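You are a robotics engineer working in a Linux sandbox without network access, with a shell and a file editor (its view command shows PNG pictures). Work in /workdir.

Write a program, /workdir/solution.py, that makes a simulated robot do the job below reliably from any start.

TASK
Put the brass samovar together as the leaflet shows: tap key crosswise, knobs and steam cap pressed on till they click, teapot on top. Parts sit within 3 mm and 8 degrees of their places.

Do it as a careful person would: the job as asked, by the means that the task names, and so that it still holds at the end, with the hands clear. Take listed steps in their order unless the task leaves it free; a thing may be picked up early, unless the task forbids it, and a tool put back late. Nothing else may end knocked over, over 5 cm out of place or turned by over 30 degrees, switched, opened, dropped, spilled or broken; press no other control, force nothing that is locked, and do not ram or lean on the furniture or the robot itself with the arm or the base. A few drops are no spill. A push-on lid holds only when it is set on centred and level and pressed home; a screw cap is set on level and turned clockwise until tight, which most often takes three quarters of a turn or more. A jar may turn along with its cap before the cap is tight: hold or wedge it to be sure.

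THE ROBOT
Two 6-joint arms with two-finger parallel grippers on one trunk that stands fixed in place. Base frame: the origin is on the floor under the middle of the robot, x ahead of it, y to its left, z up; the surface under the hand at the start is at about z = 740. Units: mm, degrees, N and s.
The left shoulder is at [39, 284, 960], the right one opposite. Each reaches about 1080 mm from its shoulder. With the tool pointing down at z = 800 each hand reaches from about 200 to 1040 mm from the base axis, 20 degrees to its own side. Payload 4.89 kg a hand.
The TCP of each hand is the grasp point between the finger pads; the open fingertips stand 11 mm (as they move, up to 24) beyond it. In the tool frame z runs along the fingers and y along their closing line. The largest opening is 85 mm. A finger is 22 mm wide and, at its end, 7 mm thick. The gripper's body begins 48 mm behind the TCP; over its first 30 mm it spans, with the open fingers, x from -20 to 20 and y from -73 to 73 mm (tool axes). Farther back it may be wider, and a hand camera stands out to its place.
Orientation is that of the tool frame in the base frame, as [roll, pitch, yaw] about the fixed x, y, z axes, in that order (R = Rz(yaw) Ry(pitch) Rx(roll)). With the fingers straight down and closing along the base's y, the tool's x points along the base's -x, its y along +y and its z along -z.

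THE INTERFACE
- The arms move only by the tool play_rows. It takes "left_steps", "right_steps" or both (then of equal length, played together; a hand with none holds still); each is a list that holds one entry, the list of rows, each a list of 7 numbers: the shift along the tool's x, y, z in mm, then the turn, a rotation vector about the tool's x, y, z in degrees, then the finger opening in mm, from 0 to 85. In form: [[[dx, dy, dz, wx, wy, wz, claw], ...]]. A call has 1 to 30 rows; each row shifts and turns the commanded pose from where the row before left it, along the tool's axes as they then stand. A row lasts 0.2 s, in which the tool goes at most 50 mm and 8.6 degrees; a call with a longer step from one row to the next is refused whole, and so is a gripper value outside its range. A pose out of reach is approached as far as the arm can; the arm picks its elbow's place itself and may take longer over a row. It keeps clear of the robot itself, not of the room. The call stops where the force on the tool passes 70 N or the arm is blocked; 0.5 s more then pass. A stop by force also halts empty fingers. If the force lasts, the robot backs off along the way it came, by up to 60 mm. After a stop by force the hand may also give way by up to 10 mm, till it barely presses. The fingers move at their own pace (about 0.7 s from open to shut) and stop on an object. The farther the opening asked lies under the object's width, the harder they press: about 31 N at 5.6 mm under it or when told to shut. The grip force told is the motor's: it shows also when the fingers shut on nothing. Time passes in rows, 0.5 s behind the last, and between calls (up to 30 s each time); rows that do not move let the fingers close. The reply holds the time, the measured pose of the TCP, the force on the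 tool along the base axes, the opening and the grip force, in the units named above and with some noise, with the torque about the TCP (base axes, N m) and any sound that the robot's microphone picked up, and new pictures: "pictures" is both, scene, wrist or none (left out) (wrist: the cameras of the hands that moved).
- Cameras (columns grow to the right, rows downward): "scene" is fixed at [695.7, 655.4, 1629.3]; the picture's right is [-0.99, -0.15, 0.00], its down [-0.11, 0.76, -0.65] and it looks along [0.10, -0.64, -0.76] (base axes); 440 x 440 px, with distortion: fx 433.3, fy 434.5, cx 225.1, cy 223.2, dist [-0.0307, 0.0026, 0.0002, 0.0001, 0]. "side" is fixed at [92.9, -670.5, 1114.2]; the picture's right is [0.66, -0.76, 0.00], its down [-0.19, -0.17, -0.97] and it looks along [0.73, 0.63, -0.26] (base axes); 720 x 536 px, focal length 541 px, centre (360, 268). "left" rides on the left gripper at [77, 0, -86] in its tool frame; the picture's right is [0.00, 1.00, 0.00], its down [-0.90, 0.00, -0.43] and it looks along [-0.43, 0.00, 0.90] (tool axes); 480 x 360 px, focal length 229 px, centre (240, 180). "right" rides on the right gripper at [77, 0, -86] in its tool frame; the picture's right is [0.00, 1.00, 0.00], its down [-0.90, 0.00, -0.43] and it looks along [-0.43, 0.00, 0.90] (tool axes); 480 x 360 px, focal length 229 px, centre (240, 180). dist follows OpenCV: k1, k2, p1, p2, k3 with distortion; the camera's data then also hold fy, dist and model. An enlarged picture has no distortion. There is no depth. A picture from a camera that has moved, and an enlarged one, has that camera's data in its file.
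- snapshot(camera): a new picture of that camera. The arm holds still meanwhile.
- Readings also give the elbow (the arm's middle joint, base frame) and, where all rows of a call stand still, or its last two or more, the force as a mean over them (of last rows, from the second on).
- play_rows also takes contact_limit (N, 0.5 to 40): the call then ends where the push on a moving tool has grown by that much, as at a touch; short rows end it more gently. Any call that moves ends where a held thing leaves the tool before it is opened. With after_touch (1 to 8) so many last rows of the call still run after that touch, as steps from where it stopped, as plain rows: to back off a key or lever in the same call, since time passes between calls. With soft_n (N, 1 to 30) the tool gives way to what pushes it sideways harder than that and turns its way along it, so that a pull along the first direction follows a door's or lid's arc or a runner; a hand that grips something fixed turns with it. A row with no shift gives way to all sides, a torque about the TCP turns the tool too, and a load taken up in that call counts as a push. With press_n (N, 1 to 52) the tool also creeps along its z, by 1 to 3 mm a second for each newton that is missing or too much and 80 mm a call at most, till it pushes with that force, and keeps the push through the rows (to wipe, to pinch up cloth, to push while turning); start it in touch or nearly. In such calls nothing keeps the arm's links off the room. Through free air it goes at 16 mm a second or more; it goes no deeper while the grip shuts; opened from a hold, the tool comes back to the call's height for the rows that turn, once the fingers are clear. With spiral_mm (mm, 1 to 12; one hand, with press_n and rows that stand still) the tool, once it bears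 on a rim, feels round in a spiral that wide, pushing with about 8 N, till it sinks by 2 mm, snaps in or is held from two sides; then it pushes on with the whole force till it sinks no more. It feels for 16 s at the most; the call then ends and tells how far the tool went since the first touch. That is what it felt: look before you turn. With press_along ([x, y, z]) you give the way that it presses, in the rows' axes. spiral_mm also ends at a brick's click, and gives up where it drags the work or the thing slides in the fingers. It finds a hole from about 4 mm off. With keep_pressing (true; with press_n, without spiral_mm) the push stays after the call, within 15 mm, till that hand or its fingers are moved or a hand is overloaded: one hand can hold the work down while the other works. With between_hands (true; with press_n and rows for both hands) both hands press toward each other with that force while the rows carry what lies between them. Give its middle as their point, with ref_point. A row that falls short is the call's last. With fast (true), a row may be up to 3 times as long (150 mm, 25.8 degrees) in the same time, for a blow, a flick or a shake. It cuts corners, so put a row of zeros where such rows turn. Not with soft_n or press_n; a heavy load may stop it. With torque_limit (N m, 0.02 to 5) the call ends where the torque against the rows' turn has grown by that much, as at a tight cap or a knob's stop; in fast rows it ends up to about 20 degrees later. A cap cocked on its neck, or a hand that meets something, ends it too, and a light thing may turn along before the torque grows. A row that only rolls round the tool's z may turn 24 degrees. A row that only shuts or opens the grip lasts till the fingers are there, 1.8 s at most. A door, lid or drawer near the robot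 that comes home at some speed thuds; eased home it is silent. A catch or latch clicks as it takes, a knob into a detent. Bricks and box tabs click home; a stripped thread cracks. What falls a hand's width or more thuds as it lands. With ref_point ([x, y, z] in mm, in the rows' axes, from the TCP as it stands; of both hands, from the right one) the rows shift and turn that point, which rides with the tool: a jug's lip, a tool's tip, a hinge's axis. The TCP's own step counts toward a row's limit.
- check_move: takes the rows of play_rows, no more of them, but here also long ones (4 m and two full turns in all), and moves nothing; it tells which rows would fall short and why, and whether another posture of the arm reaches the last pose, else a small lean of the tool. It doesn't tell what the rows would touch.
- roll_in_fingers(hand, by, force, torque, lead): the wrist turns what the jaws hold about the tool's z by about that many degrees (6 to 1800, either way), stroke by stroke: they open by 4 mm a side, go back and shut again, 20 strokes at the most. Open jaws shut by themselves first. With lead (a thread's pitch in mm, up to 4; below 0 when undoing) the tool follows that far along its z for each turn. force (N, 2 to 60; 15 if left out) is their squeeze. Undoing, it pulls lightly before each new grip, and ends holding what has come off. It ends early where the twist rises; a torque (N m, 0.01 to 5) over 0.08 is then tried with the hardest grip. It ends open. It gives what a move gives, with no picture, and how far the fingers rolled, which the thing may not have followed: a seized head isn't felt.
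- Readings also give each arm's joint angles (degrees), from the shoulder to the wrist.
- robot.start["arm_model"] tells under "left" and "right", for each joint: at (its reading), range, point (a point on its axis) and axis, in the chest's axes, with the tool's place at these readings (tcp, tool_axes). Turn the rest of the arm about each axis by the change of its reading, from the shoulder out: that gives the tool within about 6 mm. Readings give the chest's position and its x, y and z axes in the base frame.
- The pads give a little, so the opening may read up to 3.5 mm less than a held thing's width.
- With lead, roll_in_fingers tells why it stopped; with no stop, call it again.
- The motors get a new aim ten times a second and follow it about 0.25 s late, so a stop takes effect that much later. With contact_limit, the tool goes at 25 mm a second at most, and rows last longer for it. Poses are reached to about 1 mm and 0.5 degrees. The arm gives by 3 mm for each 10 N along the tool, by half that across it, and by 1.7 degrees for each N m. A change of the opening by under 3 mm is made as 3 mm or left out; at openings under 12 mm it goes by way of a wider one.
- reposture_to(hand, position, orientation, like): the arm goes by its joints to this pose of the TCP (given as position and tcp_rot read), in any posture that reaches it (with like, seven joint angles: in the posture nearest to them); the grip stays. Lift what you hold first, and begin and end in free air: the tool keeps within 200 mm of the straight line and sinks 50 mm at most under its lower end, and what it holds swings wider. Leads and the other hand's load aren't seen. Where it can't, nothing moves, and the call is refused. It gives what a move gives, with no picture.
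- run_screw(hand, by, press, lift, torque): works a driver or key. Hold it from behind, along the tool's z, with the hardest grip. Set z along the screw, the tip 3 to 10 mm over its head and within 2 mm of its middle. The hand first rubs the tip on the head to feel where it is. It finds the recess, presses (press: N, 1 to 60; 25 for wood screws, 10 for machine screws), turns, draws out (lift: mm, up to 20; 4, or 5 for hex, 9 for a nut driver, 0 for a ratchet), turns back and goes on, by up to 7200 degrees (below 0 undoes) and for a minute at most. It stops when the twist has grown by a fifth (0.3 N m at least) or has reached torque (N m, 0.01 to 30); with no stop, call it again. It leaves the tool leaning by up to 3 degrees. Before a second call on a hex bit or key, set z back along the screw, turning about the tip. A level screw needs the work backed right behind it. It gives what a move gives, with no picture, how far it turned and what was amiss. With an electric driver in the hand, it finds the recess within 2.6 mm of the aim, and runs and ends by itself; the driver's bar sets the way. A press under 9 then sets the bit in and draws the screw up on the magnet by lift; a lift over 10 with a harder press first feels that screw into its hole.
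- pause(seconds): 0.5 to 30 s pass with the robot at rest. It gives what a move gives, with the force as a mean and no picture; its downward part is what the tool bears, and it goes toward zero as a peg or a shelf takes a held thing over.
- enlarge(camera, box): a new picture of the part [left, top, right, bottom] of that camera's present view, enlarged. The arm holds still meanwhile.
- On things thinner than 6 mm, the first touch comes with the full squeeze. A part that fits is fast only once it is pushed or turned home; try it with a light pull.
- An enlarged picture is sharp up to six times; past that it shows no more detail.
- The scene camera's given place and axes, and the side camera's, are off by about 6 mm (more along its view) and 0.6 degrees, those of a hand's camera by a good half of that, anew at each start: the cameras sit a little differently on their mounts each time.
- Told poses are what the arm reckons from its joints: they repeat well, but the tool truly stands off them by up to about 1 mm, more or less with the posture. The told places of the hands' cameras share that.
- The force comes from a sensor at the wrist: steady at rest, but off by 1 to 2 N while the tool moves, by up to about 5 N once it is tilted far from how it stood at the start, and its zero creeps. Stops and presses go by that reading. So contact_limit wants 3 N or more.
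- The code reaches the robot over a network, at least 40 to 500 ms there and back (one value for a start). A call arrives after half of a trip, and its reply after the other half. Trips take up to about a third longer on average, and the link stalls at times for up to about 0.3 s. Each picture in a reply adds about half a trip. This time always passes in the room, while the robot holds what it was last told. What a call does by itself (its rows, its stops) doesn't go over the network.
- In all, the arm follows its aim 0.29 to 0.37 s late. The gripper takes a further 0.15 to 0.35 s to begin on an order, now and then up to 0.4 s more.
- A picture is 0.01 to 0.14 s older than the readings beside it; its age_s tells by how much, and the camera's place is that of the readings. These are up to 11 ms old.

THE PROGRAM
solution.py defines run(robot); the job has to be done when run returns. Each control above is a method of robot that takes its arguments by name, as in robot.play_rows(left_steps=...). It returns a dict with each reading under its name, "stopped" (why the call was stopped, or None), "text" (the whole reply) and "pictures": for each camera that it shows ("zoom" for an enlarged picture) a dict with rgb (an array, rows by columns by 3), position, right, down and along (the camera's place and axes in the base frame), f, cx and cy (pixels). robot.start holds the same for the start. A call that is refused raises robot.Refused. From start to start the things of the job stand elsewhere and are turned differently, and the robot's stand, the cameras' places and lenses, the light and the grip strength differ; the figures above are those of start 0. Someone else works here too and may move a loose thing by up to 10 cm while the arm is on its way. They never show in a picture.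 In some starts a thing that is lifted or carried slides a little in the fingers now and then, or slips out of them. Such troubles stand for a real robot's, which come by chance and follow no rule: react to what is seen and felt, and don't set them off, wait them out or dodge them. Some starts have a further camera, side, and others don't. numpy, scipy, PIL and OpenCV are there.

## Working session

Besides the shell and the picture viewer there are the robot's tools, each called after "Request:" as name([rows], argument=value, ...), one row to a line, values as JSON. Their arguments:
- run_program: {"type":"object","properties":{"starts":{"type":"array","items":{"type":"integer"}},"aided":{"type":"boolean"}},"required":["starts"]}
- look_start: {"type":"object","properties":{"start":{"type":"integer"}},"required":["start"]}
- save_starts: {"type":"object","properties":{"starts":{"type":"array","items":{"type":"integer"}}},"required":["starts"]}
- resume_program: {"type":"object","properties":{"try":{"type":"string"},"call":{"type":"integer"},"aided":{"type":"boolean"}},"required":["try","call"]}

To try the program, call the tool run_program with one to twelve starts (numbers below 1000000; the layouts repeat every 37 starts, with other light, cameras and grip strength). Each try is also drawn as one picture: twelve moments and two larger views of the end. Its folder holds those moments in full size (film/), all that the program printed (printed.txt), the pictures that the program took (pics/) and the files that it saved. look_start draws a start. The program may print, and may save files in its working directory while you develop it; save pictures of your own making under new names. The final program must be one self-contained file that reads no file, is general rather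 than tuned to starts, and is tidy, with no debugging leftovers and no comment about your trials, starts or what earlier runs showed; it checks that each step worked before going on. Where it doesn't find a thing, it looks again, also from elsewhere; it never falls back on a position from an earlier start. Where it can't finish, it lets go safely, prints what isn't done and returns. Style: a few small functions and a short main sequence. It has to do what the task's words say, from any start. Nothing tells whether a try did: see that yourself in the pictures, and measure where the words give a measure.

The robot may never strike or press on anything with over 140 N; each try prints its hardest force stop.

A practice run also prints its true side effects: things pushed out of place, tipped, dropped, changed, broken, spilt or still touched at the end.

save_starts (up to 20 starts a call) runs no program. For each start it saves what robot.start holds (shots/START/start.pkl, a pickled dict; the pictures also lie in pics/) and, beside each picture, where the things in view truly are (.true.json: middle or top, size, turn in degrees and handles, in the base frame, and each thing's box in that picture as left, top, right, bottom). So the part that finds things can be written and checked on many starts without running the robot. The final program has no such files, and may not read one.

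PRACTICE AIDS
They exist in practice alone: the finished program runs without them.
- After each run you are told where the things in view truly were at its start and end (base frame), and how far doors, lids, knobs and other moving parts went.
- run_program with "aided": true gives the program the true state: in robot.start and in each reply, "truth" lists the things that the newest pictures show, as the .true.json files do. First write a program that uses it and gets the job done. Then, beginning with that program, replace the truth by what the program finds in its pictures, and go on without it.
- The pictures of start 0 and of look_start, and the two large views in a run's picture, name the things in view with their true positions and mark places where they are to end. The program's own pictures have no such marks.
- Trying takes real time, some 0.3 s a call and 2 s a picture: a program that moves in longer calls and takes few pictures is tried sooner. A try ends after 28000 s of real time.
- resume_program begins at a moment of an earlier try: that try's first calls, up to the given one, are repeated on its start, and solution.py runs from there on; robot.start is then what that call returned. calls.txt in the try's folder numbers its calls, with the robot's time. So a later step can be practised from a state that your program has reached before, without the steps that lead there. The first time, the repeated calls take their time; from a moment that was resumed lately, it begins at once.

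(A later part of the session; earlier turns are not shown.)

```bash
cd /workdir/dev; cat > k0.py <<'EOF'
import numpy as np, cv2, pickle
from scipy.spatial.transform import Rotation
np.set_printoptions(precision=2,suppress=True,linewidth=170)
def rot(axis, deg):
    return Rotation.from_euler(axis, deg, degrees=True).as_matrix()
def pose(R=np.eye(3), p=(0,0,0)):
    T=np.eye(4); T[:3,:3]=R; T[:3,3]=p; return T
DOWN=np.diag([-1.,1.,-1.])
def aim(az,tilt,roll=0):
    return rot('z',az)@rot('y',-tilt)@rot('z',roll)@DOWN
def wrap(a): return (a+180)%360-180
MIR=np.diag([1.,-1,1,1])
def ik(side,T):
    if side=='right': T=MIR@T@MIR
    R=T[:3,:3]; w=T[:3,3]-242*R[:,2]-[60,420,960]
    d=np.hypot(w[0],w[1])
    if d<200: return None
    a=np.degrees(np.arctan2(w[1],w[0])+np.arcsin(134/d))
    M=rot('z',-a)@R@DOWN
    ph,q5,q6=Rotation.from_matrix(M).as_euler('YXZ',degrees=True)
    x=np.sqrt(d*d-134**2)-100*np.cos(np.radians(ph)); z=w[2]+100*np.sin(np.radians(ph))
    c=(x*x+z*z-425**2-392**2)/(2*425*392)
    if abs(c)>1: return None
    q3=np.arccos(c); q2=np.arctan2(x,z)-np.arctan2(392*np.sin(q3),425+392*c)
    q2,q3=np.degrees([q2,q3])
    return np.array([-a,q2,q3,q2+q3-ph,q5+90,q6])
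class Hand:
    def __init__(s,robot,side):
        s.robot=robot; s.side=side; s.gap=85; s.read(robot.start)
    def read(s,r):
        s.r=r; n=s.side
        s.T=pose(Rotation.from_euler('xyz',r[n+'_tcp_rot'],degrees=True).as_matrix(),r[n+'_position'])
        s.F=np.array(r[n+'_ft_force']); s.q=np.delete(r[n+'_joint angles'],2)
        return r
    def rows(s,Ts,gap=None,**kw):
        if gap is not None: s.gap=gap
        rows=[];cur=s.T
        for T in Ts:
            D=np.linalg.inv(cur)@T; cur=T
            rows.append([*map(float,D[:3,3]),*map(float,Rotation.from_matrix(D[:3,:3]).as_rotvec(degrees=True)),float(s.gap)])
        for i in range(0,len(rows),30):
            r=s.read(s.robot.play_rows(**{s.side+'_steps':[rows[i:i+30]]},**kw))
            if r['stopped']: break
        return r
    def go(s,T,gap=None,step=40,still=1,**kw):
        v=Rotation.from_matrix(s.T[:3,:3].T@T[:3,:3]).as_rotvec(degrees=True)
        n=max(1,int(np.ceil(max(np.linalg.norm(T[:3,3]-s.T[:3,3])/step,np.linalg.norm(v)/8))))
        Ts=[pose(s.T[:3,:3]@Rotation.from_rotvec(v*k/n,degrees=True).as_matrix(),s.T[:3,3]+(T[:3,3]-s.T[:3,3])*k/n) for k in range(1,n+1)]
        return s.rows(Ts+[T]*still,gap,**kw)
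CAM_AXES=np.array([[0,1,0],[-.9035,0,-.4286],[-.4286,0,.9035]]).T
CAM=pose(CAM_AXES,(77,0,-86))
def zoom(h,p,half,cam=None):
    C=h.T@CAM; q=C[:3,:3].T@(np.array(p)-C[:3,3])
    u=240+229.1*q[0]/q[2]; v=180+229.1*q[1]/q[2]; w=max(40,229.1*half/q[2])
    box=[int(max(0,u-w)),int(max(0,v-w*.75)),int(min(480,u+w)),int(min(360,v+w*.75))]
    return h.robot.enlarge(camera=h.side,box=box)
def camzoom(robot,name,p,half):
    c=robot.start['pictures'][name]
    q=np.array([c['right'],c['down'],c['along']])@(np.array(p)-c['position'])
    u=c['cx']+c['f']*q[0]/q[2]; v=c['cy']+c['f']*q[1]/q[2]; H,W=c['rgb'].shape[:2]
    w=max(W/12,c['f']*half/q[2])
    return robot.enlarge(camera=name,box=[int(max(0,u-w)),int(max(0,v-w*H/W)),int(min(W,u+w)),int(min(H,v+w*H/W))])
def view_pose(p,az,tilt,dist):
    """tool pose whose camera looks at p from dist"""
    R=aim(az,tilt); al=R@CAM_AXES[:,2]
    return pose(R,np.array(p)-dist*al-R@CAM[:3,3])
EOF
cat > e1.py <<'EOF'
def run(robot):
    L,R=Hand(robot,'left'),Hand(robot,'right')
    for h in (L,R): print(h.q, ik(h.side,h.T))
    log=[]
    def keep(tag,h,r):
        log.append((tag,h.side,h.T.copy(),r['pictures'])); print(len(log),tag)
    tr={}
    for t in robot.start['truth']:
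        n=t['name']; n=n+'2' if n in tr else n; tr[n]=t
    urn=np.array([908-30*np.cos(np.radians(83)),328-30*np.sin(np.radians(83)),830])
    jobs=[(L,'urn',urn,330,120),(L,'small teapot lid',None,190,40),(L,'key block',None,190,45),(L,'fire grate',None,190,40),(L,'tap key',None,220,35),
          (R,'samovar stand',None,230,85),(R,'steam cap',None,190,25),(R,'lid knob',None,190,25),(R,'lid knob2',None,190,25),(R,'samovar crown',None,200,55),(R,'samovar lid',None,210,90),(R,'small teapot',None,230,85)]
    for h,n,p,d,half in jobs:
        if p is None: p=np.array(tr[n]['centre'])
        az=np.degrees(np.arctan2(p[1]-(286 if h is L else -286),p[0]-60))
        for tilt,daz,dd in ((-25.4,0,0),(-10,0,0),(20,0,20)):
            T=view_pose(p,az+daz,tilt,d+dd)
            if ik(h.side,T) is None: print('no ik',n,tilt); continue
            up=h.T.copy(); up[2,3]=max(up[2,3],T[2,3],940 if h is L else 850); h.go(up,still=0)
            up2=T.copy(); up2[2,3]=up[2,3]
            if ik(h.side,up2) is not None: h.go(up2,still=0)
            r=h.go(T,still=2); print(n,tilt,r['stopped'],h.T[:3,3]-T[:3,3],h.F)
            keep(f'{n}/{tilt}',h,zoom(h,p,half))
        if n=='tap key':
            up=h.T.copy(); up[2,3]=1000; h.go(up); h.go(pose(aim(0,0),(550,400,1050)))
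    print(r['text'])
    pickle.dump(log,open('log.pkl','wb'))
EOF
cat k0.py e1.py > ../solution.py
```

```text
(no output)
```

Request:
run_program(starts=[0], aided=true)

```text
start 0: the program ran to its end; ended at 124 s after 97 calls; force stops 0; side effects: none; picture: runs/003_start0/film.png
truly, at the start (base frame, mm): fire grate middle [833.0, 65.0, 755.0], turned 27.0 degrees; samovar urn middle [908.0, 328.0, 824.0], turned 173.0 degrees; tap key middle [961.0, 39.0, 768.0], turned 58.0 degrees; samovar lid middle [943.0, -240.0, 753.0], turned 20.0 degrees; samovar crown middle [789.0, -356.0, 756.0], turned 8.0 degrees; small teapot middle [949.0, -401.0, 773.0], turned -150.0 degrees; small teapot lid middle [735.0, 313.0, 755.0], turned 77.0 degrees; lid knob middle [812.0, -151.0, 751.0], turned -128.0 degrees; lid knob middle [746.0, -268.0, 751.0], turned -176.0 degrees; steam cap middle [668.0, -45.0, 748.0], turned 137.0 degrees; key block middle [705.0, 180.0, 753.0], turned -90.0 degrees; samovar stand middle [870.0, -50.0, 767.0], turned -90.0 degrees
truly, at the end (base frame, mm): fire grate middle [833.0, 65.0, 755.0], turned 27.0 degrees; samovar urn middle [908.0, 328.0, 824.0], turned 173.0 degrees; tap key middle [961.0, 39.0, 768.0], turned 58.0 degrees; samovar lid middle [943.0, -240.0, 753.0], turned 20.0 degrees; samovar crown middle [789.0, -356.0, 756.0], turned 8.0 degrees; small teapot middle [949.0, -401.0, 773.0], turned -150.0 degrees; small teapot lid middle [735.0, 313.0, 755.0], turned 77.0 degrees; lid knob middle [812.0, -151.0, 751.0], turned -128.0 degrees; lid knob middle [746.0, -268.0, 751.0], turned -176.0 degrees; steam cap middle [668.0, -45.0, 748.0], turned 137.0 degrees; leaflet middle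 [1171.0, -327.0, 873.0], turned -99.0 degrees; samovar stand middle [870.0, -50.0, 767.0], turned -90.0 degrees; key block middle [705.0, 180.0, 753.0], turned -90.0 degrees
y block -25.4 None [ 0.69 -0.79 -0.09] [ 0.4 -0.3  0.3]
5 key block/-25.4
key block -10 None [-0.27 -1.   -0.23] [ 0.1  0.1 -0.1]
6 key block/-10
key block 20 None [ 0.77 -0.14 -0.73] [-0.1  1.1 -0.3]
7 key block/20
no ik fire grate -25.4
fire grate -10 None [-0.6  -0.21 -0.13] [-0.3 -0.2  0.5]
8 fire grate/-10
fire grate 20 None [-0.04 -0.81  0.57] [ 0.1  0.5 -0.3]
9 fire grate/20
no ik tap key -25.4
no ik tap key -10
tap key 20 None [0.4  1.04 0.3 ] [-0.2  0.8 -0.3]
10 tap key/20
no ik samovar stand -25.4
no ik samovar stand -10
samovar stand 20 None [ 0.93 -0.19  0.47] [-0.2  0.5 -0.1]
11 samovar stand/20
steam cap -25.4 None [-0.44 -0.06  0.41] [ 0.  -1.6  1.2]
12 steam cap/-25.4
steam cap -10 None [ 0.23 -0.07 -0.03] [ 0.1 -0.4  0.8]
13 steam cap/-10
steam cap 20 None [-0.36  0.48 -1.13] [0.  0.8 0.3]
14 steam cap/20
no ik lid knob -25.4
lid knob -10 None [0.26 0.24 0.57] [-0.3 -0.2  0.6]
15 lid knob/-10
lid knob 20 None [0.15 0.53 0.37] [0.4 0.  0.2]
16 lid knob/20
lid knob2 -25.4 None [-0.13  0.04  0.21] [-0.2 -0.7  0.4]
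17 lid knob2/-25.4
lid knob2 -10 None [-0.31 -0.08  0.37] [-0.5 -0.7  0.6]
18 lid knob2/-10
lid knob2 20 None [ 0.38  0.25 -0.13] [0.3 0.  0.5]
19 lid knob2/20
samovar crown -25.4 None [-0.09 -0.37 -0.69] [-0.6 -0.5  0.2]
20 samovar crown/-25.4
samovar crown -10 None [ 0.48  0.05 -0.18] [-0.3  0.1  0. ]
21 samovar crown/-10
samovar crown 20 None [ 0.47 -0.04 -0.45] [0.4 0.  0.6]
22 samovar crown/20
no ik samovar lid -25.4
no ik samovar lid -10
samovar lid 20 None [ 0.35  0.12 -0.48] [0.3 0.  0.2]
23 samovar lid/20
no ik small teapot -25.4
no ik small teapot -10
small teapot 20 None [-0.36  0.83 -0.13] [0.5 0.5 0.5]
24 small teapot/20
t: 123.9
left_position: [548.3, 398.8, 1048.5]
left_tcp_rot: [180.0, -0.1, -179.6]
left_ft_force: [0.1, 0.2, -0.3]
left_mean force: [0.22, 0.21, -0.51]
left_torque: [-0.02, 0.03, 0.0]
left_finger_gap: 85.3
left_grasp_force: 0.1
left_joint angles: [-13.4, -1.4, 0.0, 105.3, 103.8, 90.0, -13.1]
left_elbow: [52.1, 410.8, 1384.7]
right_position: [873.1, -390.4, 894.0]
right_tcp_rot: [-179.7, 20.1, 172.5]
right_ft_force: [0.5, 0.5, 0.5]
right_mean force: [0.55, 0.24, 0.4]
right_torque: [-0.04, 0.09, 0.01]
right_finger_gap: 85.3
right_grasp_force: 0.0
right_joint angles: [-7.3, 41.7, 0.0, 77.3, 139.1, 90.3, 0.2]
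right_elbow: [341.9, -449.1, 1277.0]
right joints allow a turn about the tool's z of: [170.0, -170.0]
chest position: [0.0, -0.0, 959.8]
chest axes: [[1.0, 0.0, 0.0], [0.0, 1.0, 0.0], [0.0, 0.0, 1.0]]
```

```bash
cd /workdir; ls runs runs/003_start0; head -12 runs/003_start0/printed.txt; cat > dev/mont.py <<'EOF'
import sys, cv2, numpy as np
def mont(ims,out,cols=3,w=None,labels=None):
    ims=[np.ascontiguousarray(i) for i in ims]
    if w: ims=[cv2.resize(i,(w,int(i.shape[0]*w/i.shape[1])),interpolation=cv2.INTER_AREA if w<i.shape[1] else cv2.INTER_CUBIC) for i in ims]
    H=max(i.shape[0] for i in ims); W=max(i.shape[1] for i in ims)
    M=np.zeros((H*((len(ims)+cols-1)//cols),W*min(cols,len(ims)),3),np.uint8)
    for k,i in enumerate(ims):
        y,x=H*(k//cols),W*(k%cols); M[y:y+i.shape[0],x:x+i.shape[1]]=i
        if labels: cv2.putText(M,str(labels[k]),(x+3,y+14),0,0.45,(255,255,0),1)
    cv2.imwrite(out,M[:,:,::-1])
if __name__=='__main__':
    fs=sys.argv[3:]
    mont([cv2.imread(f)[:,:,::-1] for f in fs],'/tmp/m.png',int(sys.argv[1]),int(sys.argv[2]) or None,[f.split('/')[-1] for f in fs])
EOF
ls runs/003_start0/pics/*zoom.png | wc -l; python3 dev/mont.py 4 0 $(ls runs/003_start0/pics/*zoom.png | sed -n '1p;2p;4p;6p;9p;10p;11p;12p;17p;21p;23p;24p')
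```

```text
runs:
001_start0
003_start0

runs/003_start0:
calls.txt
film
film.png
log.pkl
pics
printed.txt
solution.py
[  8.6  13.2  92.1 105.4  90.    8.5] [  8.64  13.26  92.06 105.42  90.01   8.54]
[  2.1  18.5  87.8 106.3  90.    2. ] [  2.    18.52  87.82 106.24  90.     2.  ]
no ik urn -25.4
no ik urn -10
urn 20 None [0.29 0.31 0.63] [-0.1  0.9 -0.4]
1 urn/20
small teapot lid -25.4 None [ 0.49 -0.21 -0.69] [ 0.4 -0.5  0.7]
2 small teapot lid/-25.4
small teapot lid -10 None [-0.3  -0.22 -0.53] [ 0.2 -0.3  0.6]
3 small teapot lid/-10
small teapot lid 20 None [ 0.06 -0.59 -0.13] [-0.2  0.8 -0.4]
4 small teapot lid/20
24
```

View /tmp/m.png

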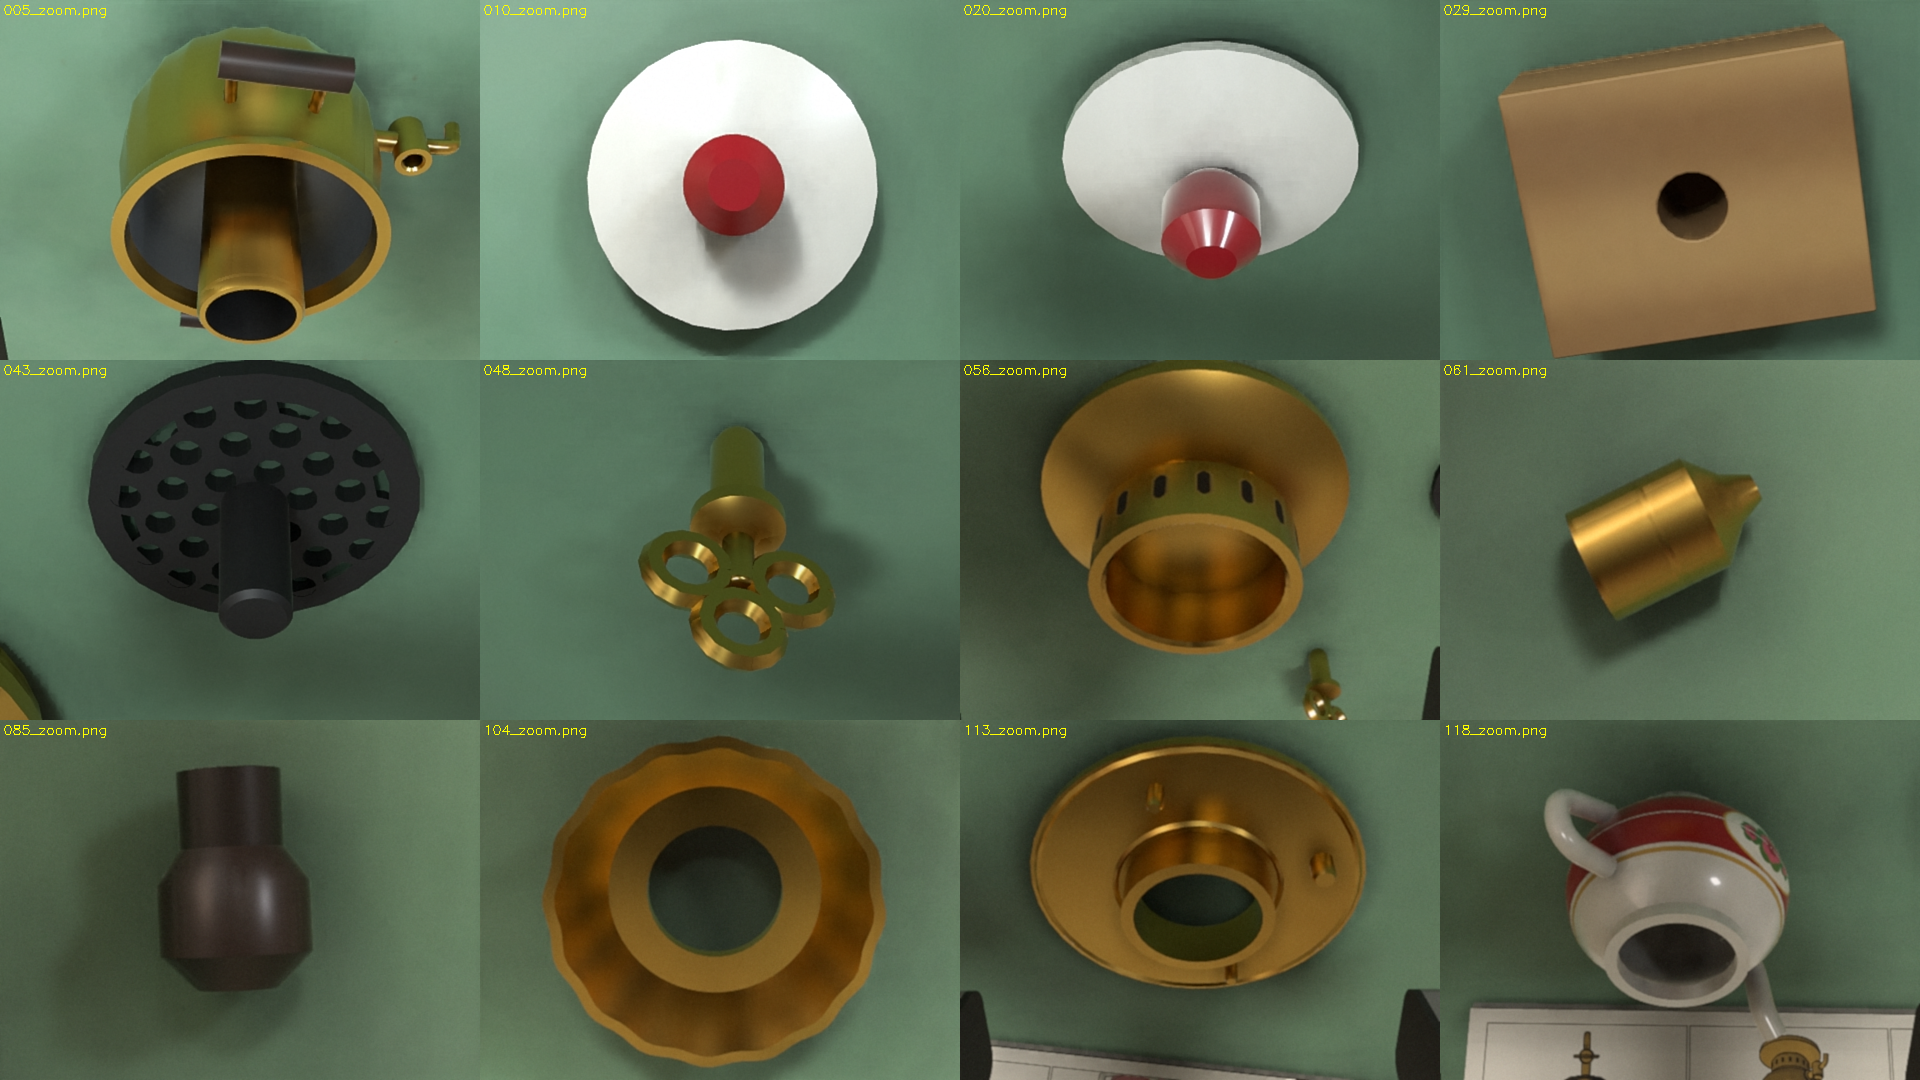

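```bash
cd /workdir/dev; cat > e2.py <<'EOF'
def run(robot):
    L,R=Hand(robot,'left'),Hand(robot,'right')
    log=[]
    def keep(tag,h,o,r):
        log.append((tag,h.side,h.T.copy(),o.T.copy(),r['pictures'])); print(len(log),tag)
    tr={}
    for t in robot.start['truth']:
        n=t['name']; n=n+'2' if n in tr else n; tr[n]=t
    P=np.array([690.,0,1000])
    def park(h): 
        s=1 if h is L else -1
        h.go(pose(aim(-s*60,30),(560,s*330,1050)))
    def look(tag,h,o,p,half,dist=270,tilts=(64.6,90)):
        s=1 if o is L else -1
        for t in tilts:
            T=view_pose(p,-s*80,t,dist)
            if ik(o.side,T) is None: print('noik'); continue
            r=o.go(T,still=2)
            if r['stopped']: print(r['stopped'])
            keep(f'{tag}/{t}',h,o,zoom(o,p,half))
        park(o)
    park(R)
    # small corrections
    T=pose(aim(0,0),P); L.go(T,still=2)
    for k in range(6):
        print('err',L.T[:3,3]-T[:3,3],Rotation.from_matrix(T[:3,:3].T@L.T[:3,:3]).as_rotvec(degrees=True)); L.go(T,still=1)
    for k in range(4):
        L.rows([L.T]); print('still',L.T[:3,3]-T[:3,3])
    # gripper shape
    for az in (10,-80):
        L.go(pose(aim(az,0),P),still=1)
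        for gap in (85,40,0):
            L.rows([L.T]*5,gap=gap); print(L.r['left_finger_gap'],L.r['left_grasp_force'])
            keep(f'own{gap}',L,L,robot.snapshot(camera='left'))
            o=R; T=view_pose(P+[0,0,60],-(-1)*80,64.6,400); o.go(T,still=2)
            keep(f'grip{az}/{gap}',L,o,zoom(o,P+[0,0,80],170))
            keep(f'tip{az}/{gap}',L,o,zoom(o,P+[0,0,10],65))
    park(R)
    urn=np.array([908-30*np.cos(np.radians(83)),328-30*np.sin(np.radians(83)),830])
    jobs=[(L,'small teapot lid',None,777,0,40,40),(L,'fire grate',None,772,0,40,45),(L,'urn',urn,908,-7,75,130),
          (R,'samovar crown',None,778,0,85,50),(R,'samovar lid',None,776,20,80,75),(R,'small teapot',None,790,30,85,75),(R,'lid knob2',None,766,4,45,28),(R,'steam cap',None,766,-43,45,25)]
    for h,n,p,z,az,op,half in jobs:
        o=R if h is L else L
        if p is None: p=np.array(tr[n]['centre'])
        if n=='small teapot': p=p+0
        G=pose(aim(az,0),(p[0],p[1],z)); up=G.copy(); up[2,3]+=45
        print(n,ik(h.side,G),ik(h.side,up))
        hi=G.copy(); hi[:3,3]=(min(G[0,3],800),G[1,3],980)
        if h is R: park(L)
        h.go(hi,gap=op,still=0); h.go(up); r=h.go(G,contact_limit=8); print(r['stopped'],h.T[:3,3]-G[:3,3])
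        F0=h.F
        h.rows([h.T]*6,gap=0); print('gap',h.r[h.side+'_finger_gap'],h.r[h.side+'_grasp_force'],h.F)
        G=h.T.copy()
        h.go(up,still=3); print('weight',h.r[h.side+'_mean force'],h.r[h.side+'_torque'],h.T[:3,3]-up[:3,3])
        h.go(hi,still=0)
        h.go(pose(aim(-10 if h is L else 10,0),P),still=2)
        c=P+[0,0,p[2]-z]
        keep(n+'/own',h,h,robot.snapshot(camera=h.side))
        look(n,h,o,c,half,dist=330 if n=='urn' else 250)
        if n=='urn':
            h.go(pose(aim(-100,0),P),still=2); look(n+'b',h,o,c,half,dist=330)
        h.go(hi,still=0); h.go(up); G[2,3]-=3; r=h.go(G,contact_limit=6); print(r['stopped'],h.T[:3,3]-G[:3,3])
        h.rows([h.T]*5,gap=op); h.go(up,still=0); h.go(hi,still=0)
    pickle.dump(log,open('log.pkl','wb'))
EOF
cat k0.py e2.py > ../solution.py
```

```text
(no output)
```

Request:
run_program(starts=[0], aided=true)

```text
start 0: the program ran to its end; ended at 373 s after 208 calls; force stops 0; side effects: none; picture: runs/004_start0/film.png
truly, at the start (base frame, mm): fire grate middle [833.0, 65.0, 755.0], turned 27.0 degrees; samovar urn middle [908.0, 328.0, 824.0], turned 173.0 degrees; tap key middle [961.0, 39.0, 768.0], turned 58.0 degrees; samovar lid middle [943.0, -240.0, 753.0], turned 20.0 degrees; samovar crown middle [789.0, -356.0, 756.0], turned 8.0 degrees; small teapot middle [949.0, -401.0, 773.0], turned -150.0 degrees; small teapot lid middle [735.0, 313.0, 755.0], turned 77.0 degrees; lid knob middle [812.0, -151.0, 751.0], turned -128.0 degrees; lid knob middle [746.0, -268.0, 751.0], turned -176.0 degrees; steam cap middle [668.0, -45.0, 748.0], turned 137.0 degrees; key block middle [705.0, 180.0, 753.0], turned -90.0 degrees; samovar stand middle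 [870.0, -50.0, 767.0], turned -90.0 degrees
truly, at the end (base frame, mm): fire grate middle [833.0, 65.0, 755.0], turned 27.0 degrees; samovar urn middle [909.0, 329.0, 824.0], turned 173.0 degrees; tap key middle [961.0, 39.0, 768.0], turned 58.0 degrees; samovar lid middle [943.0, -240.0, 753.0], turned 20.0 degrees; samovar crown middle [790.0, -357.0, 756.0], turned 8.0 degrees; small teapot middle [950.0, -402.0, 773.0], turned -150.0 degrees; small teapot lid middle [735.0, 313.0, 755.0], turned 77.0 degrees; lid knob middle [812.0, -151.0, 751.0], turned -128.0 degrees; lid knob middle [747.0, -275.0, 751.0], turned -86.0 degrees; steam cap middle [670.0, -44.0, 749.0], turned 47.0 degrees; samovar stand middle [870.0, -50.0, 767.0], turned -90.0 degrees; key block middle [705.0, 180.0, 753.0], turned -90.0 degrees
79 90.   -7.83] [-0.83 55.57 35.21 90.78 90.   -7.83]
None [ 0.36 -0.02  0.2 ]
gap 44.7 30.9 [0.1 1.2 2.4]
weight [-0.22, -0.03, -5.76] [-0.03, 0.04, 0.0] [-0.34 -0.72 -0.4 ]
25 urn/own
26 urn/64.6
27 urn/90
28 urnb/64.6
29 urnb/90
stopped in row 3 (left hand): the force on the tool changed by as much as was asked; the commanded pose now lies on the row's line, as far along as the tool got [0.  0.3 3.2]
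samovar crown [ -5.53  46.01  80.85 126.86  90.    -5.53] [ -5.53  42.53  79.55 122.08  90.    -5.53]
None [-0.1  0.3  0.5]
gap 73.3 30.7 [0.1 0.  0.4]
weight [-0.12, -0.19, -0.3] [-0.01, 0.01, 0.01] [ 0.1  0.  -0.1]
30 samovar crown/own
31 samovar crown/64.6
32 samovar crown/90
stopped in row 3 (right hand): the force on the tool changed by as much as was asked; the commanded pose now lies on the row's line, as far along as the tool got [ 0.5 -0.2  2.9]
samovar lid [  2.97  72.52  27.71 100.23  90.   -17.03] [  2.97  70.64  24.9   95.54  90.   -17.03]
None [-0.4  0.1  0. ]
gap 56.7 30.1 [-0.5  0.1  1.6]
weight [0.0, -0.31, -1.03] [0.02, 0.05, 0.01] [0.6 0.1 0.5]
33 samovar lid/own
34 samovar lid/64.6
35 samovar lid/90
stopped in row 3 (right hand): the force on the tool changed by as much as was asked; the commanded pose now lies on the row's line, as far along as the tool got [ 0.2 -0.1  3. ]
small teapot [ -7.44  68.66  33.51 102.17  90.   -37.44] [ -7.44  66.71  30.76  97.48  90.   -37.44]
None [ 0.1 -0.5  0.5]
gap 75.7 30.1 [-0.3 -0.1  0.8]
weight [-0.04, -0.2, -1.35] [0.05, 0.04, 0.01] [ 0.5 -0.1 -0.3]
36 small teapot/own
37 small teapot/64.6
38 small teapot/90
None [0.3 0.  2.8]
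lid knob2 [  1.5   43.91  87.28 131.19  90.    -2.5 ] [  1.5   40.11  86.19 126.3   90.    -2.5 ]
None [ 0.3 -0.2  0.4]
gap 21.6 31.1 [ 0.1 -0.2  0.8]
weight [-0.23, -0.09, -0.02] [0.01, -0.01, -0.01] [ 0.6 -0.4 -0.4]
39 lid knob2/own
40 lid knob2/64.6
41 lid knob2/90
stopped in row 3 (right hand): the force on the tool changed by as much as was asked; the commanded pose now lies on the row's line, as far along as the tool got [ 0.  -0.2  2.8]
steam cap [ 20.85  45.14  84.83 129.97  90.    63.85] [ 20.85  41.42  83.74 125.15  90.    63.85]
None [-0.3 -0.2  0.3]
gap 16.9 31.2 [-0.5 -0.3  1.1]
weight [0.02, 0.06, 0.15] [0.01, 0.05, 0.02] [ 0.   0.  -0.1]
42 steam cap/own
43 steam cap/64.6
44 steam cap/90
stopped in row 3 (right hand): the force on the tool changed by as much as was asked; the commanded pose now lies on the row's line, as far along as the tool got [0.4 0.  2.8]
```

```bash
cd /workdir; head -52 runs/004_start0/printed.txt | cut -c1-150; cat > dev/ml.py <<'EOF'
import sys,pickle; sys.path.insert(0,'/workdir/dev')
from mont import mont
log=pickle.load(open(sys.argv[1]+'/log.pkl','rb'))
idx=[int(i) for i in sys.argv[4:]]
mont([list(log[i-1][-1].values())[0]['rgb'] for i in idx],'/tmp/m.png',int(sys.argv[2]),int(sys.argv[3]) or None,[f'{i} {log[i-1][0]}' for i in idx])
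EOF
python3 dev/ml.py runs/004_start0 4 0 2 8 11 17 3 9 12 18 1 4 7 25
```

```text
err [0.1 0.6 0.3] [ 0.  -0.1  0.1]
err [0.  0.6 0.2] [ 0.1 -0.1  0.1]
err [ 0.2 -0.6 -0.7] [ 0.1  0.3 -0.3]
err [-0.1  0.   0.8] [ 0.  -0.2  0.2]
err [ 0.  -0.1 -0.5] [ 0.1  0.3 -0.3]
err [ 0.1 -0.   0.3] [-0.5 -0.2  0.2]
still [ 0.1 -0.  -0.1]
still [ 0.1 -0.  -0.1]
still [ 0.1 -0.  -0.1]
still [ 0.1 -0.  -0.1]
85.3 0.1
1 own85
2 grip10/85
3 tip10/85
40.3 0.1
4 own40
5 grip10/40
6 tip10/40
0.0 22.7
7 own0
8 grip10/0
9 tip10/0
85.3 0.0
10 own85
11 grip-80/85
12 tip-80/85
40.0 0.1
13 own40
14 grip-80/40
15 tip-80/40
0.0 23.1
16 own0
17 grip-80/0
18 tip-80/0
small teapot lid [ -2.3   40.95  90.98 131.94  90.    -2.3 ] [ -2.3   37.1   89.72 126.83  90.    -2.3 ]
None [-0.5 -0.1  0.3]
gap 15.6 30.8 [-0.6  0.   3.3]
weight [-0.02, 0.2, -0.38] [-0.04, 0.04, -0.01] [ 0.1  0.  -1.9]
19 small teapot lid/own
20 small teapot lid/64.6
21 small teapot lid/90
stopped in row 3 (left hand): the force on the tool changed by as much as was asked; the commanded pose now lies on the row's line, as far along as th
fire grate [ 15.6   62.12  49.54 111.66  90.    15.6 ] [ 15.6   59.43  47.96 107.39  90.    15.6 ]
None [-0.1  0.4  0.8]
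gap 12.0 30.6 [-0.1  0.  -0.2]
weight [0.01, 0.24, -1.12] [0.0, 0.03, -0.02] [-0.2 -0.4 -0.5]
22 fire grate/own
23 fire grate/64.6
24 fire grate/90
None [-0.1  0.1  3. ]
urn [-0.83 56.22 40.57 96.79 90.   -7.83] [-0.83 55.57 35.21 90.78 90.   -7.83]
None [ 0.36 -0.02  0.2 ]
```

View /tmp/m.png

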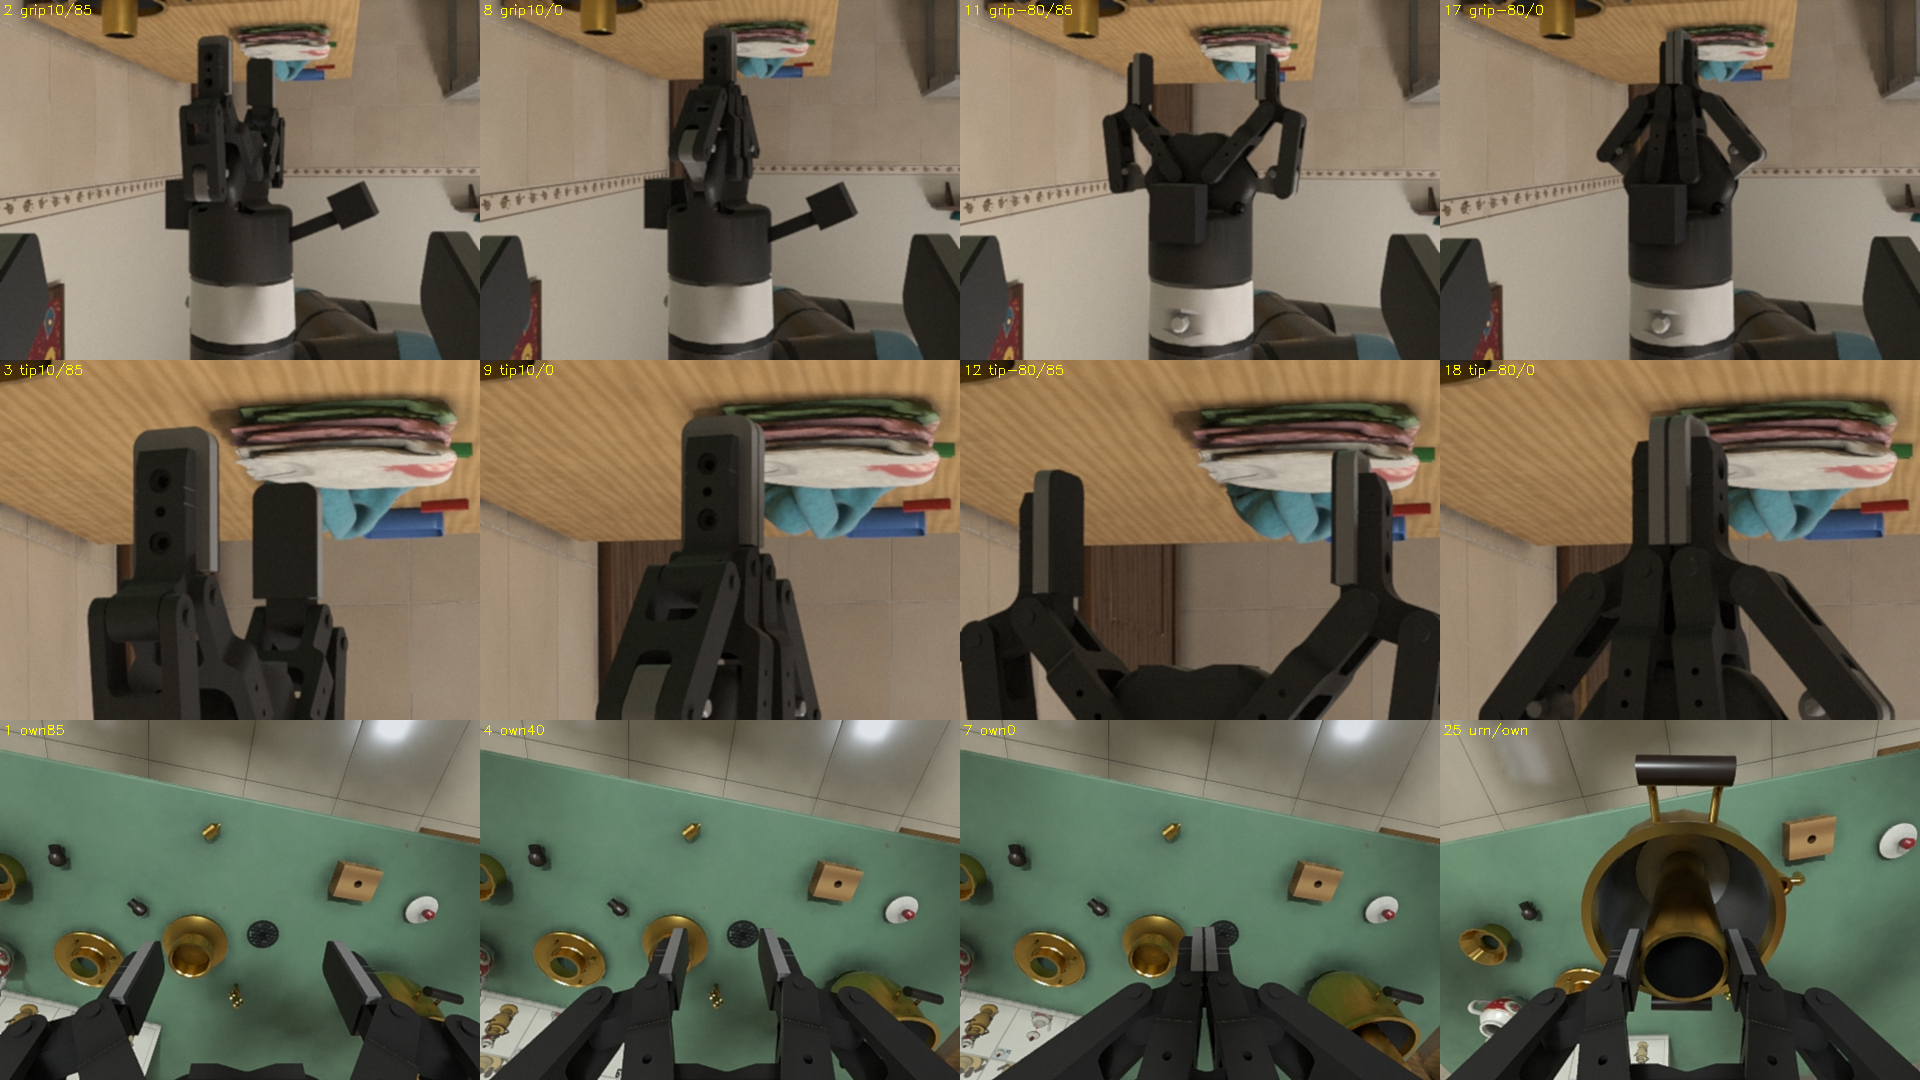

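```bash
cd /workdir; python3 dev/ml.py runs/004_start0 4 0 20 21 23 24 26 28 29 31 32 34 35 37 38 40 43 44
```

```text
(no output)
```

View /tmp/m.png

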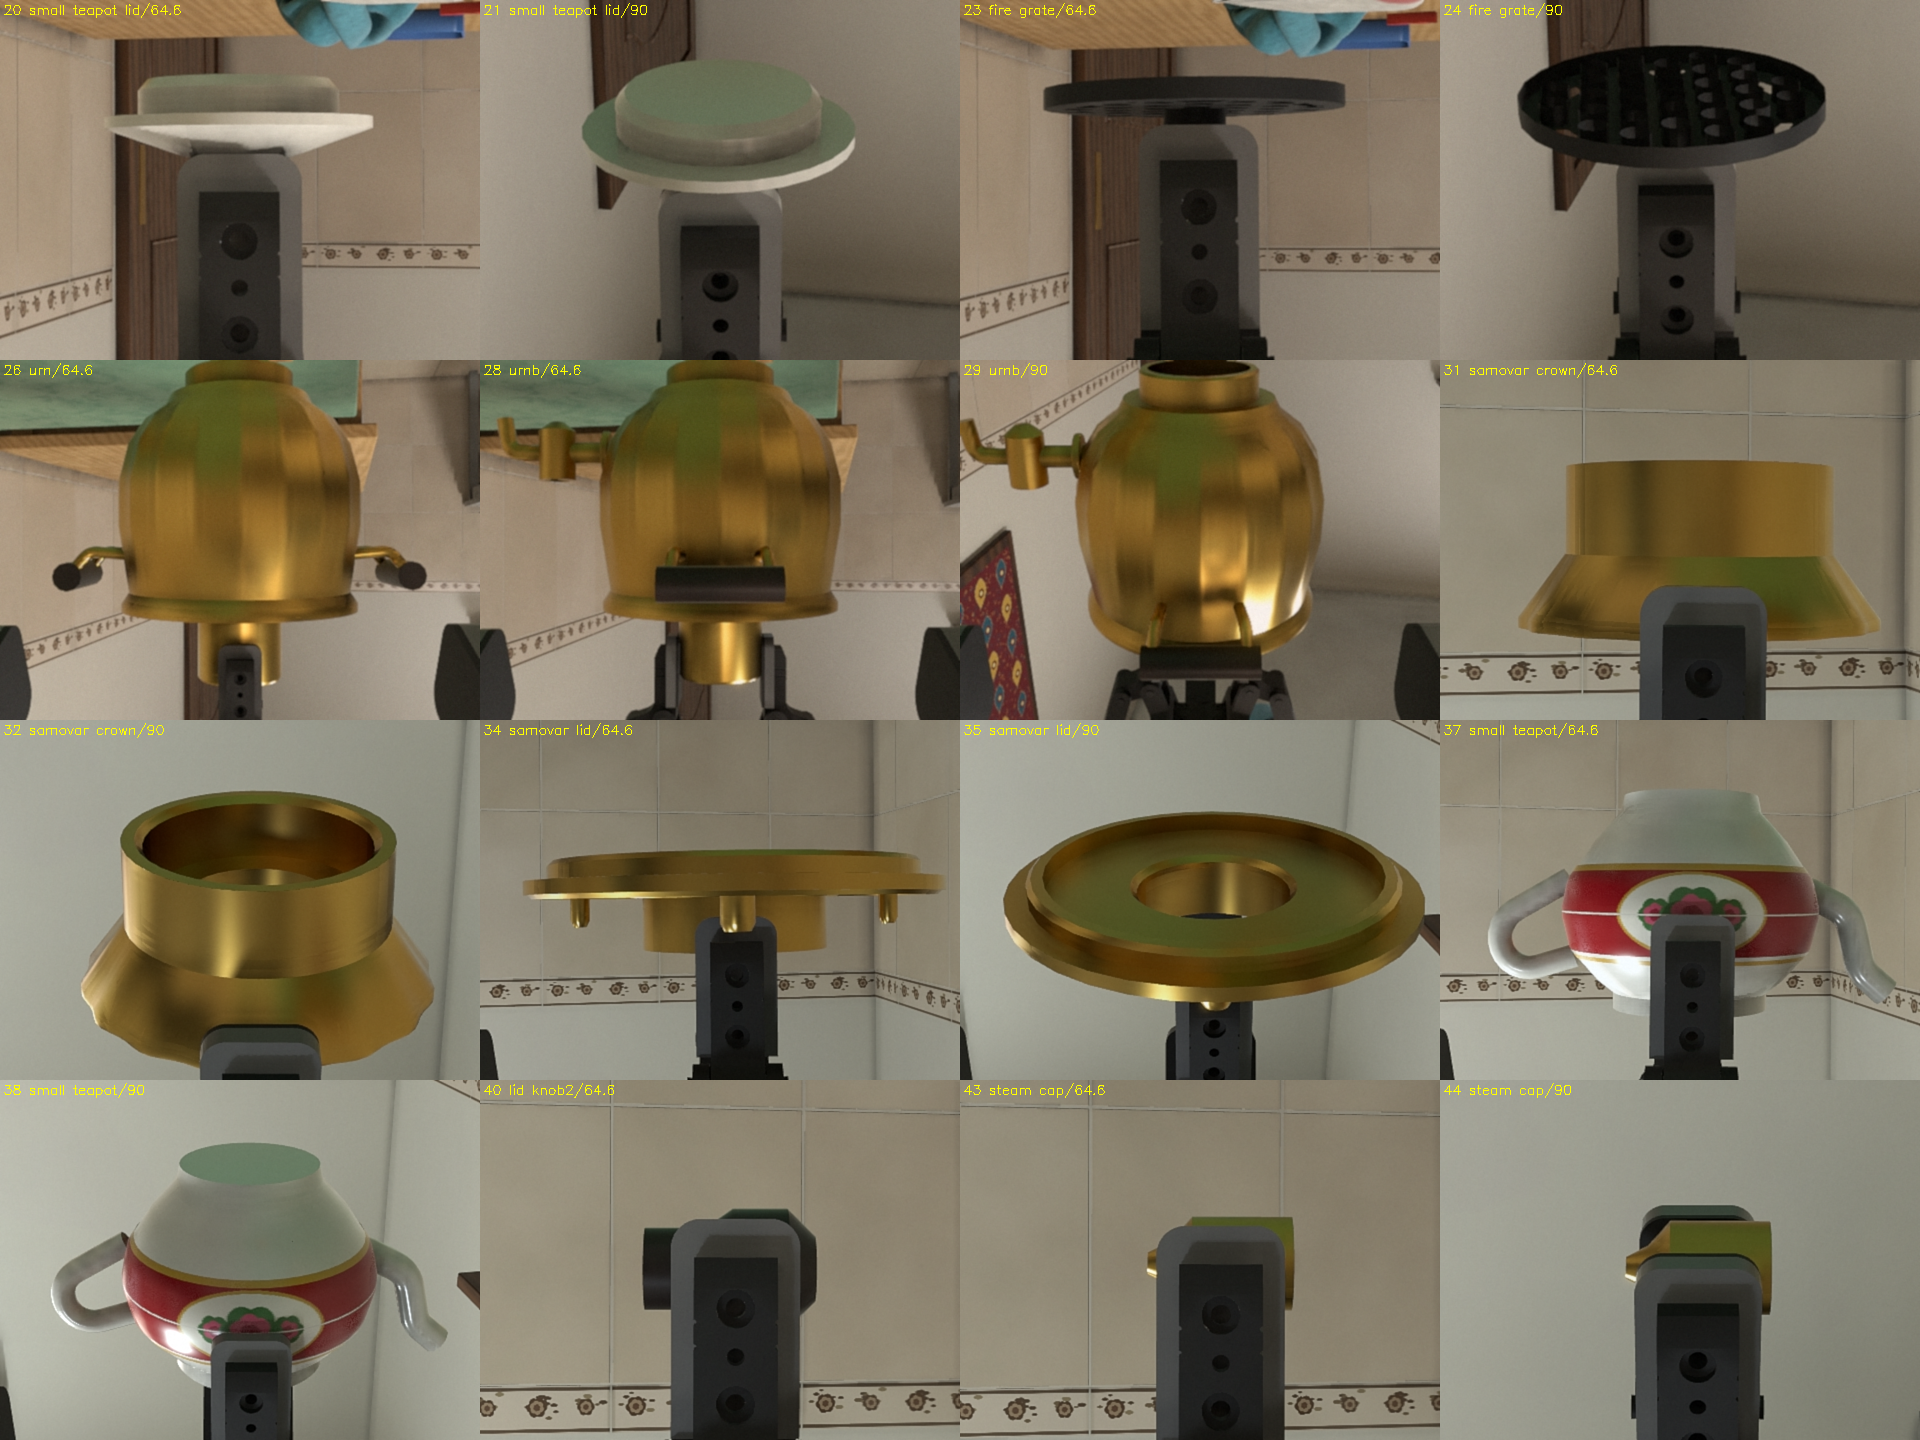

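```bash
cd /workdir; cat > dev/rect.py <<'EOF'
import sys,pickle,numpy as np,cv2; sys.path.insert(0,'/workdir/dev')
from mont import mont
def proj(pic,P):
    q=(P-pic['position'])@np.array([pic['right'],pic['down'],pic['along']]).T
    return np.stack([pic['cx']+pic['f']*q[...,0]/q[...,2],pic['cy']+pic['f']*q[...,1]/q[...,2]],-1)
def rect(pic,o,ex,ey,xr,yr,s,grid=10):
    xs=np.arange(xr[0],xr[1],1/s); ys=np.arange(yr[1],yr[0],-1/s)
    X,Y=np.meshgrid(xs,ys); uv=proj(pic,o+X[...,None]*ex+Y[...,None]*ey).astype(np.float32)-0.5
    im=cv2.remap(pic['rgb'],uv[...,0],uv[...,1],cv2.INTER_CUBIC)
    ov=im.copy()
    for x in range(int(np.ceil(xr[0]/grid)*grid),xr[1],grid):
        u=int(round((x-xr[0])*s)); cv2.line(ov,(u,0),(u,im.shape[0]),(0,255,255),1)
    for y in range(int(np.ceil(yr[0]/grid)*grid),yr[1],grid):
        v=int(round((yr[1]-y)*s)); cv2.line(ov,(0,v),(im.shape[1],v),(0,255,255),1)
    im=cv2.addWeighted(im,.7,ov,.3,0)
    for x in range(int(np.ceil(xr[0]/grid)*grid),xr[1],grid): cv2.putText(im,str(x),(int((x-xr[0])*s)-8,im.shape[0]-3),0,.35,(255,255,255),1)
    for y in range(int(np.ceil(yr[0]/grid)*grid),yr[1],grid): cv2.putText(im,str(y),(0,int((yr[1]-y)*s)+3),0,.35,(255,255,255),1)
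    return im
if __name__=='__main__':
    log=pickle.load(open('runs/004_start0/log.pkl','rb'))
    ims=[]
    for i,z0,xr,yr,s,g in ((28,168,(-130,100),(-5,175),4,10),(26,168,(-115,115),(-5,175),4,10),(34,36,(-70,70),(-8,35),6.5,5),(31,38,(-45,45),(-4,39),6.5,5),(37,50,(-70,70),(-5,70),6.5,5),(20,37,(-32,32),(-4,22),14,5)):
        tag,side,To,Th,pics=log[i-1]; pic=pics['zoom']
        o=Th[:3,3]-[0,0,z0]; d=o-pic['position']; d[2]=0; d/=np.linalg.norm(d)
        ims.append(rect(pic,o,np.array([-d[1],d[0],0]),np.array([0,0,1.]),xr,yr,s,g))
    W=920
    rows=[]
    for a,b in zip(ims[::2],ims[1::2]):
        H=max(a.shape[0],b.shape[0]); M=np.zeros((H,2*W,3),np.uint8); M[:a.shape[0],:a.shape[1]]=a; M[:b.shape[0],W:W+b.shape[1]]=b; rows.append(M)
    cv2.imwrite('/tmp/m.png',np.vstack(rows)[:,:,::-1])
EOF
python3 dev/rect.py
```

```text
(no output)
```

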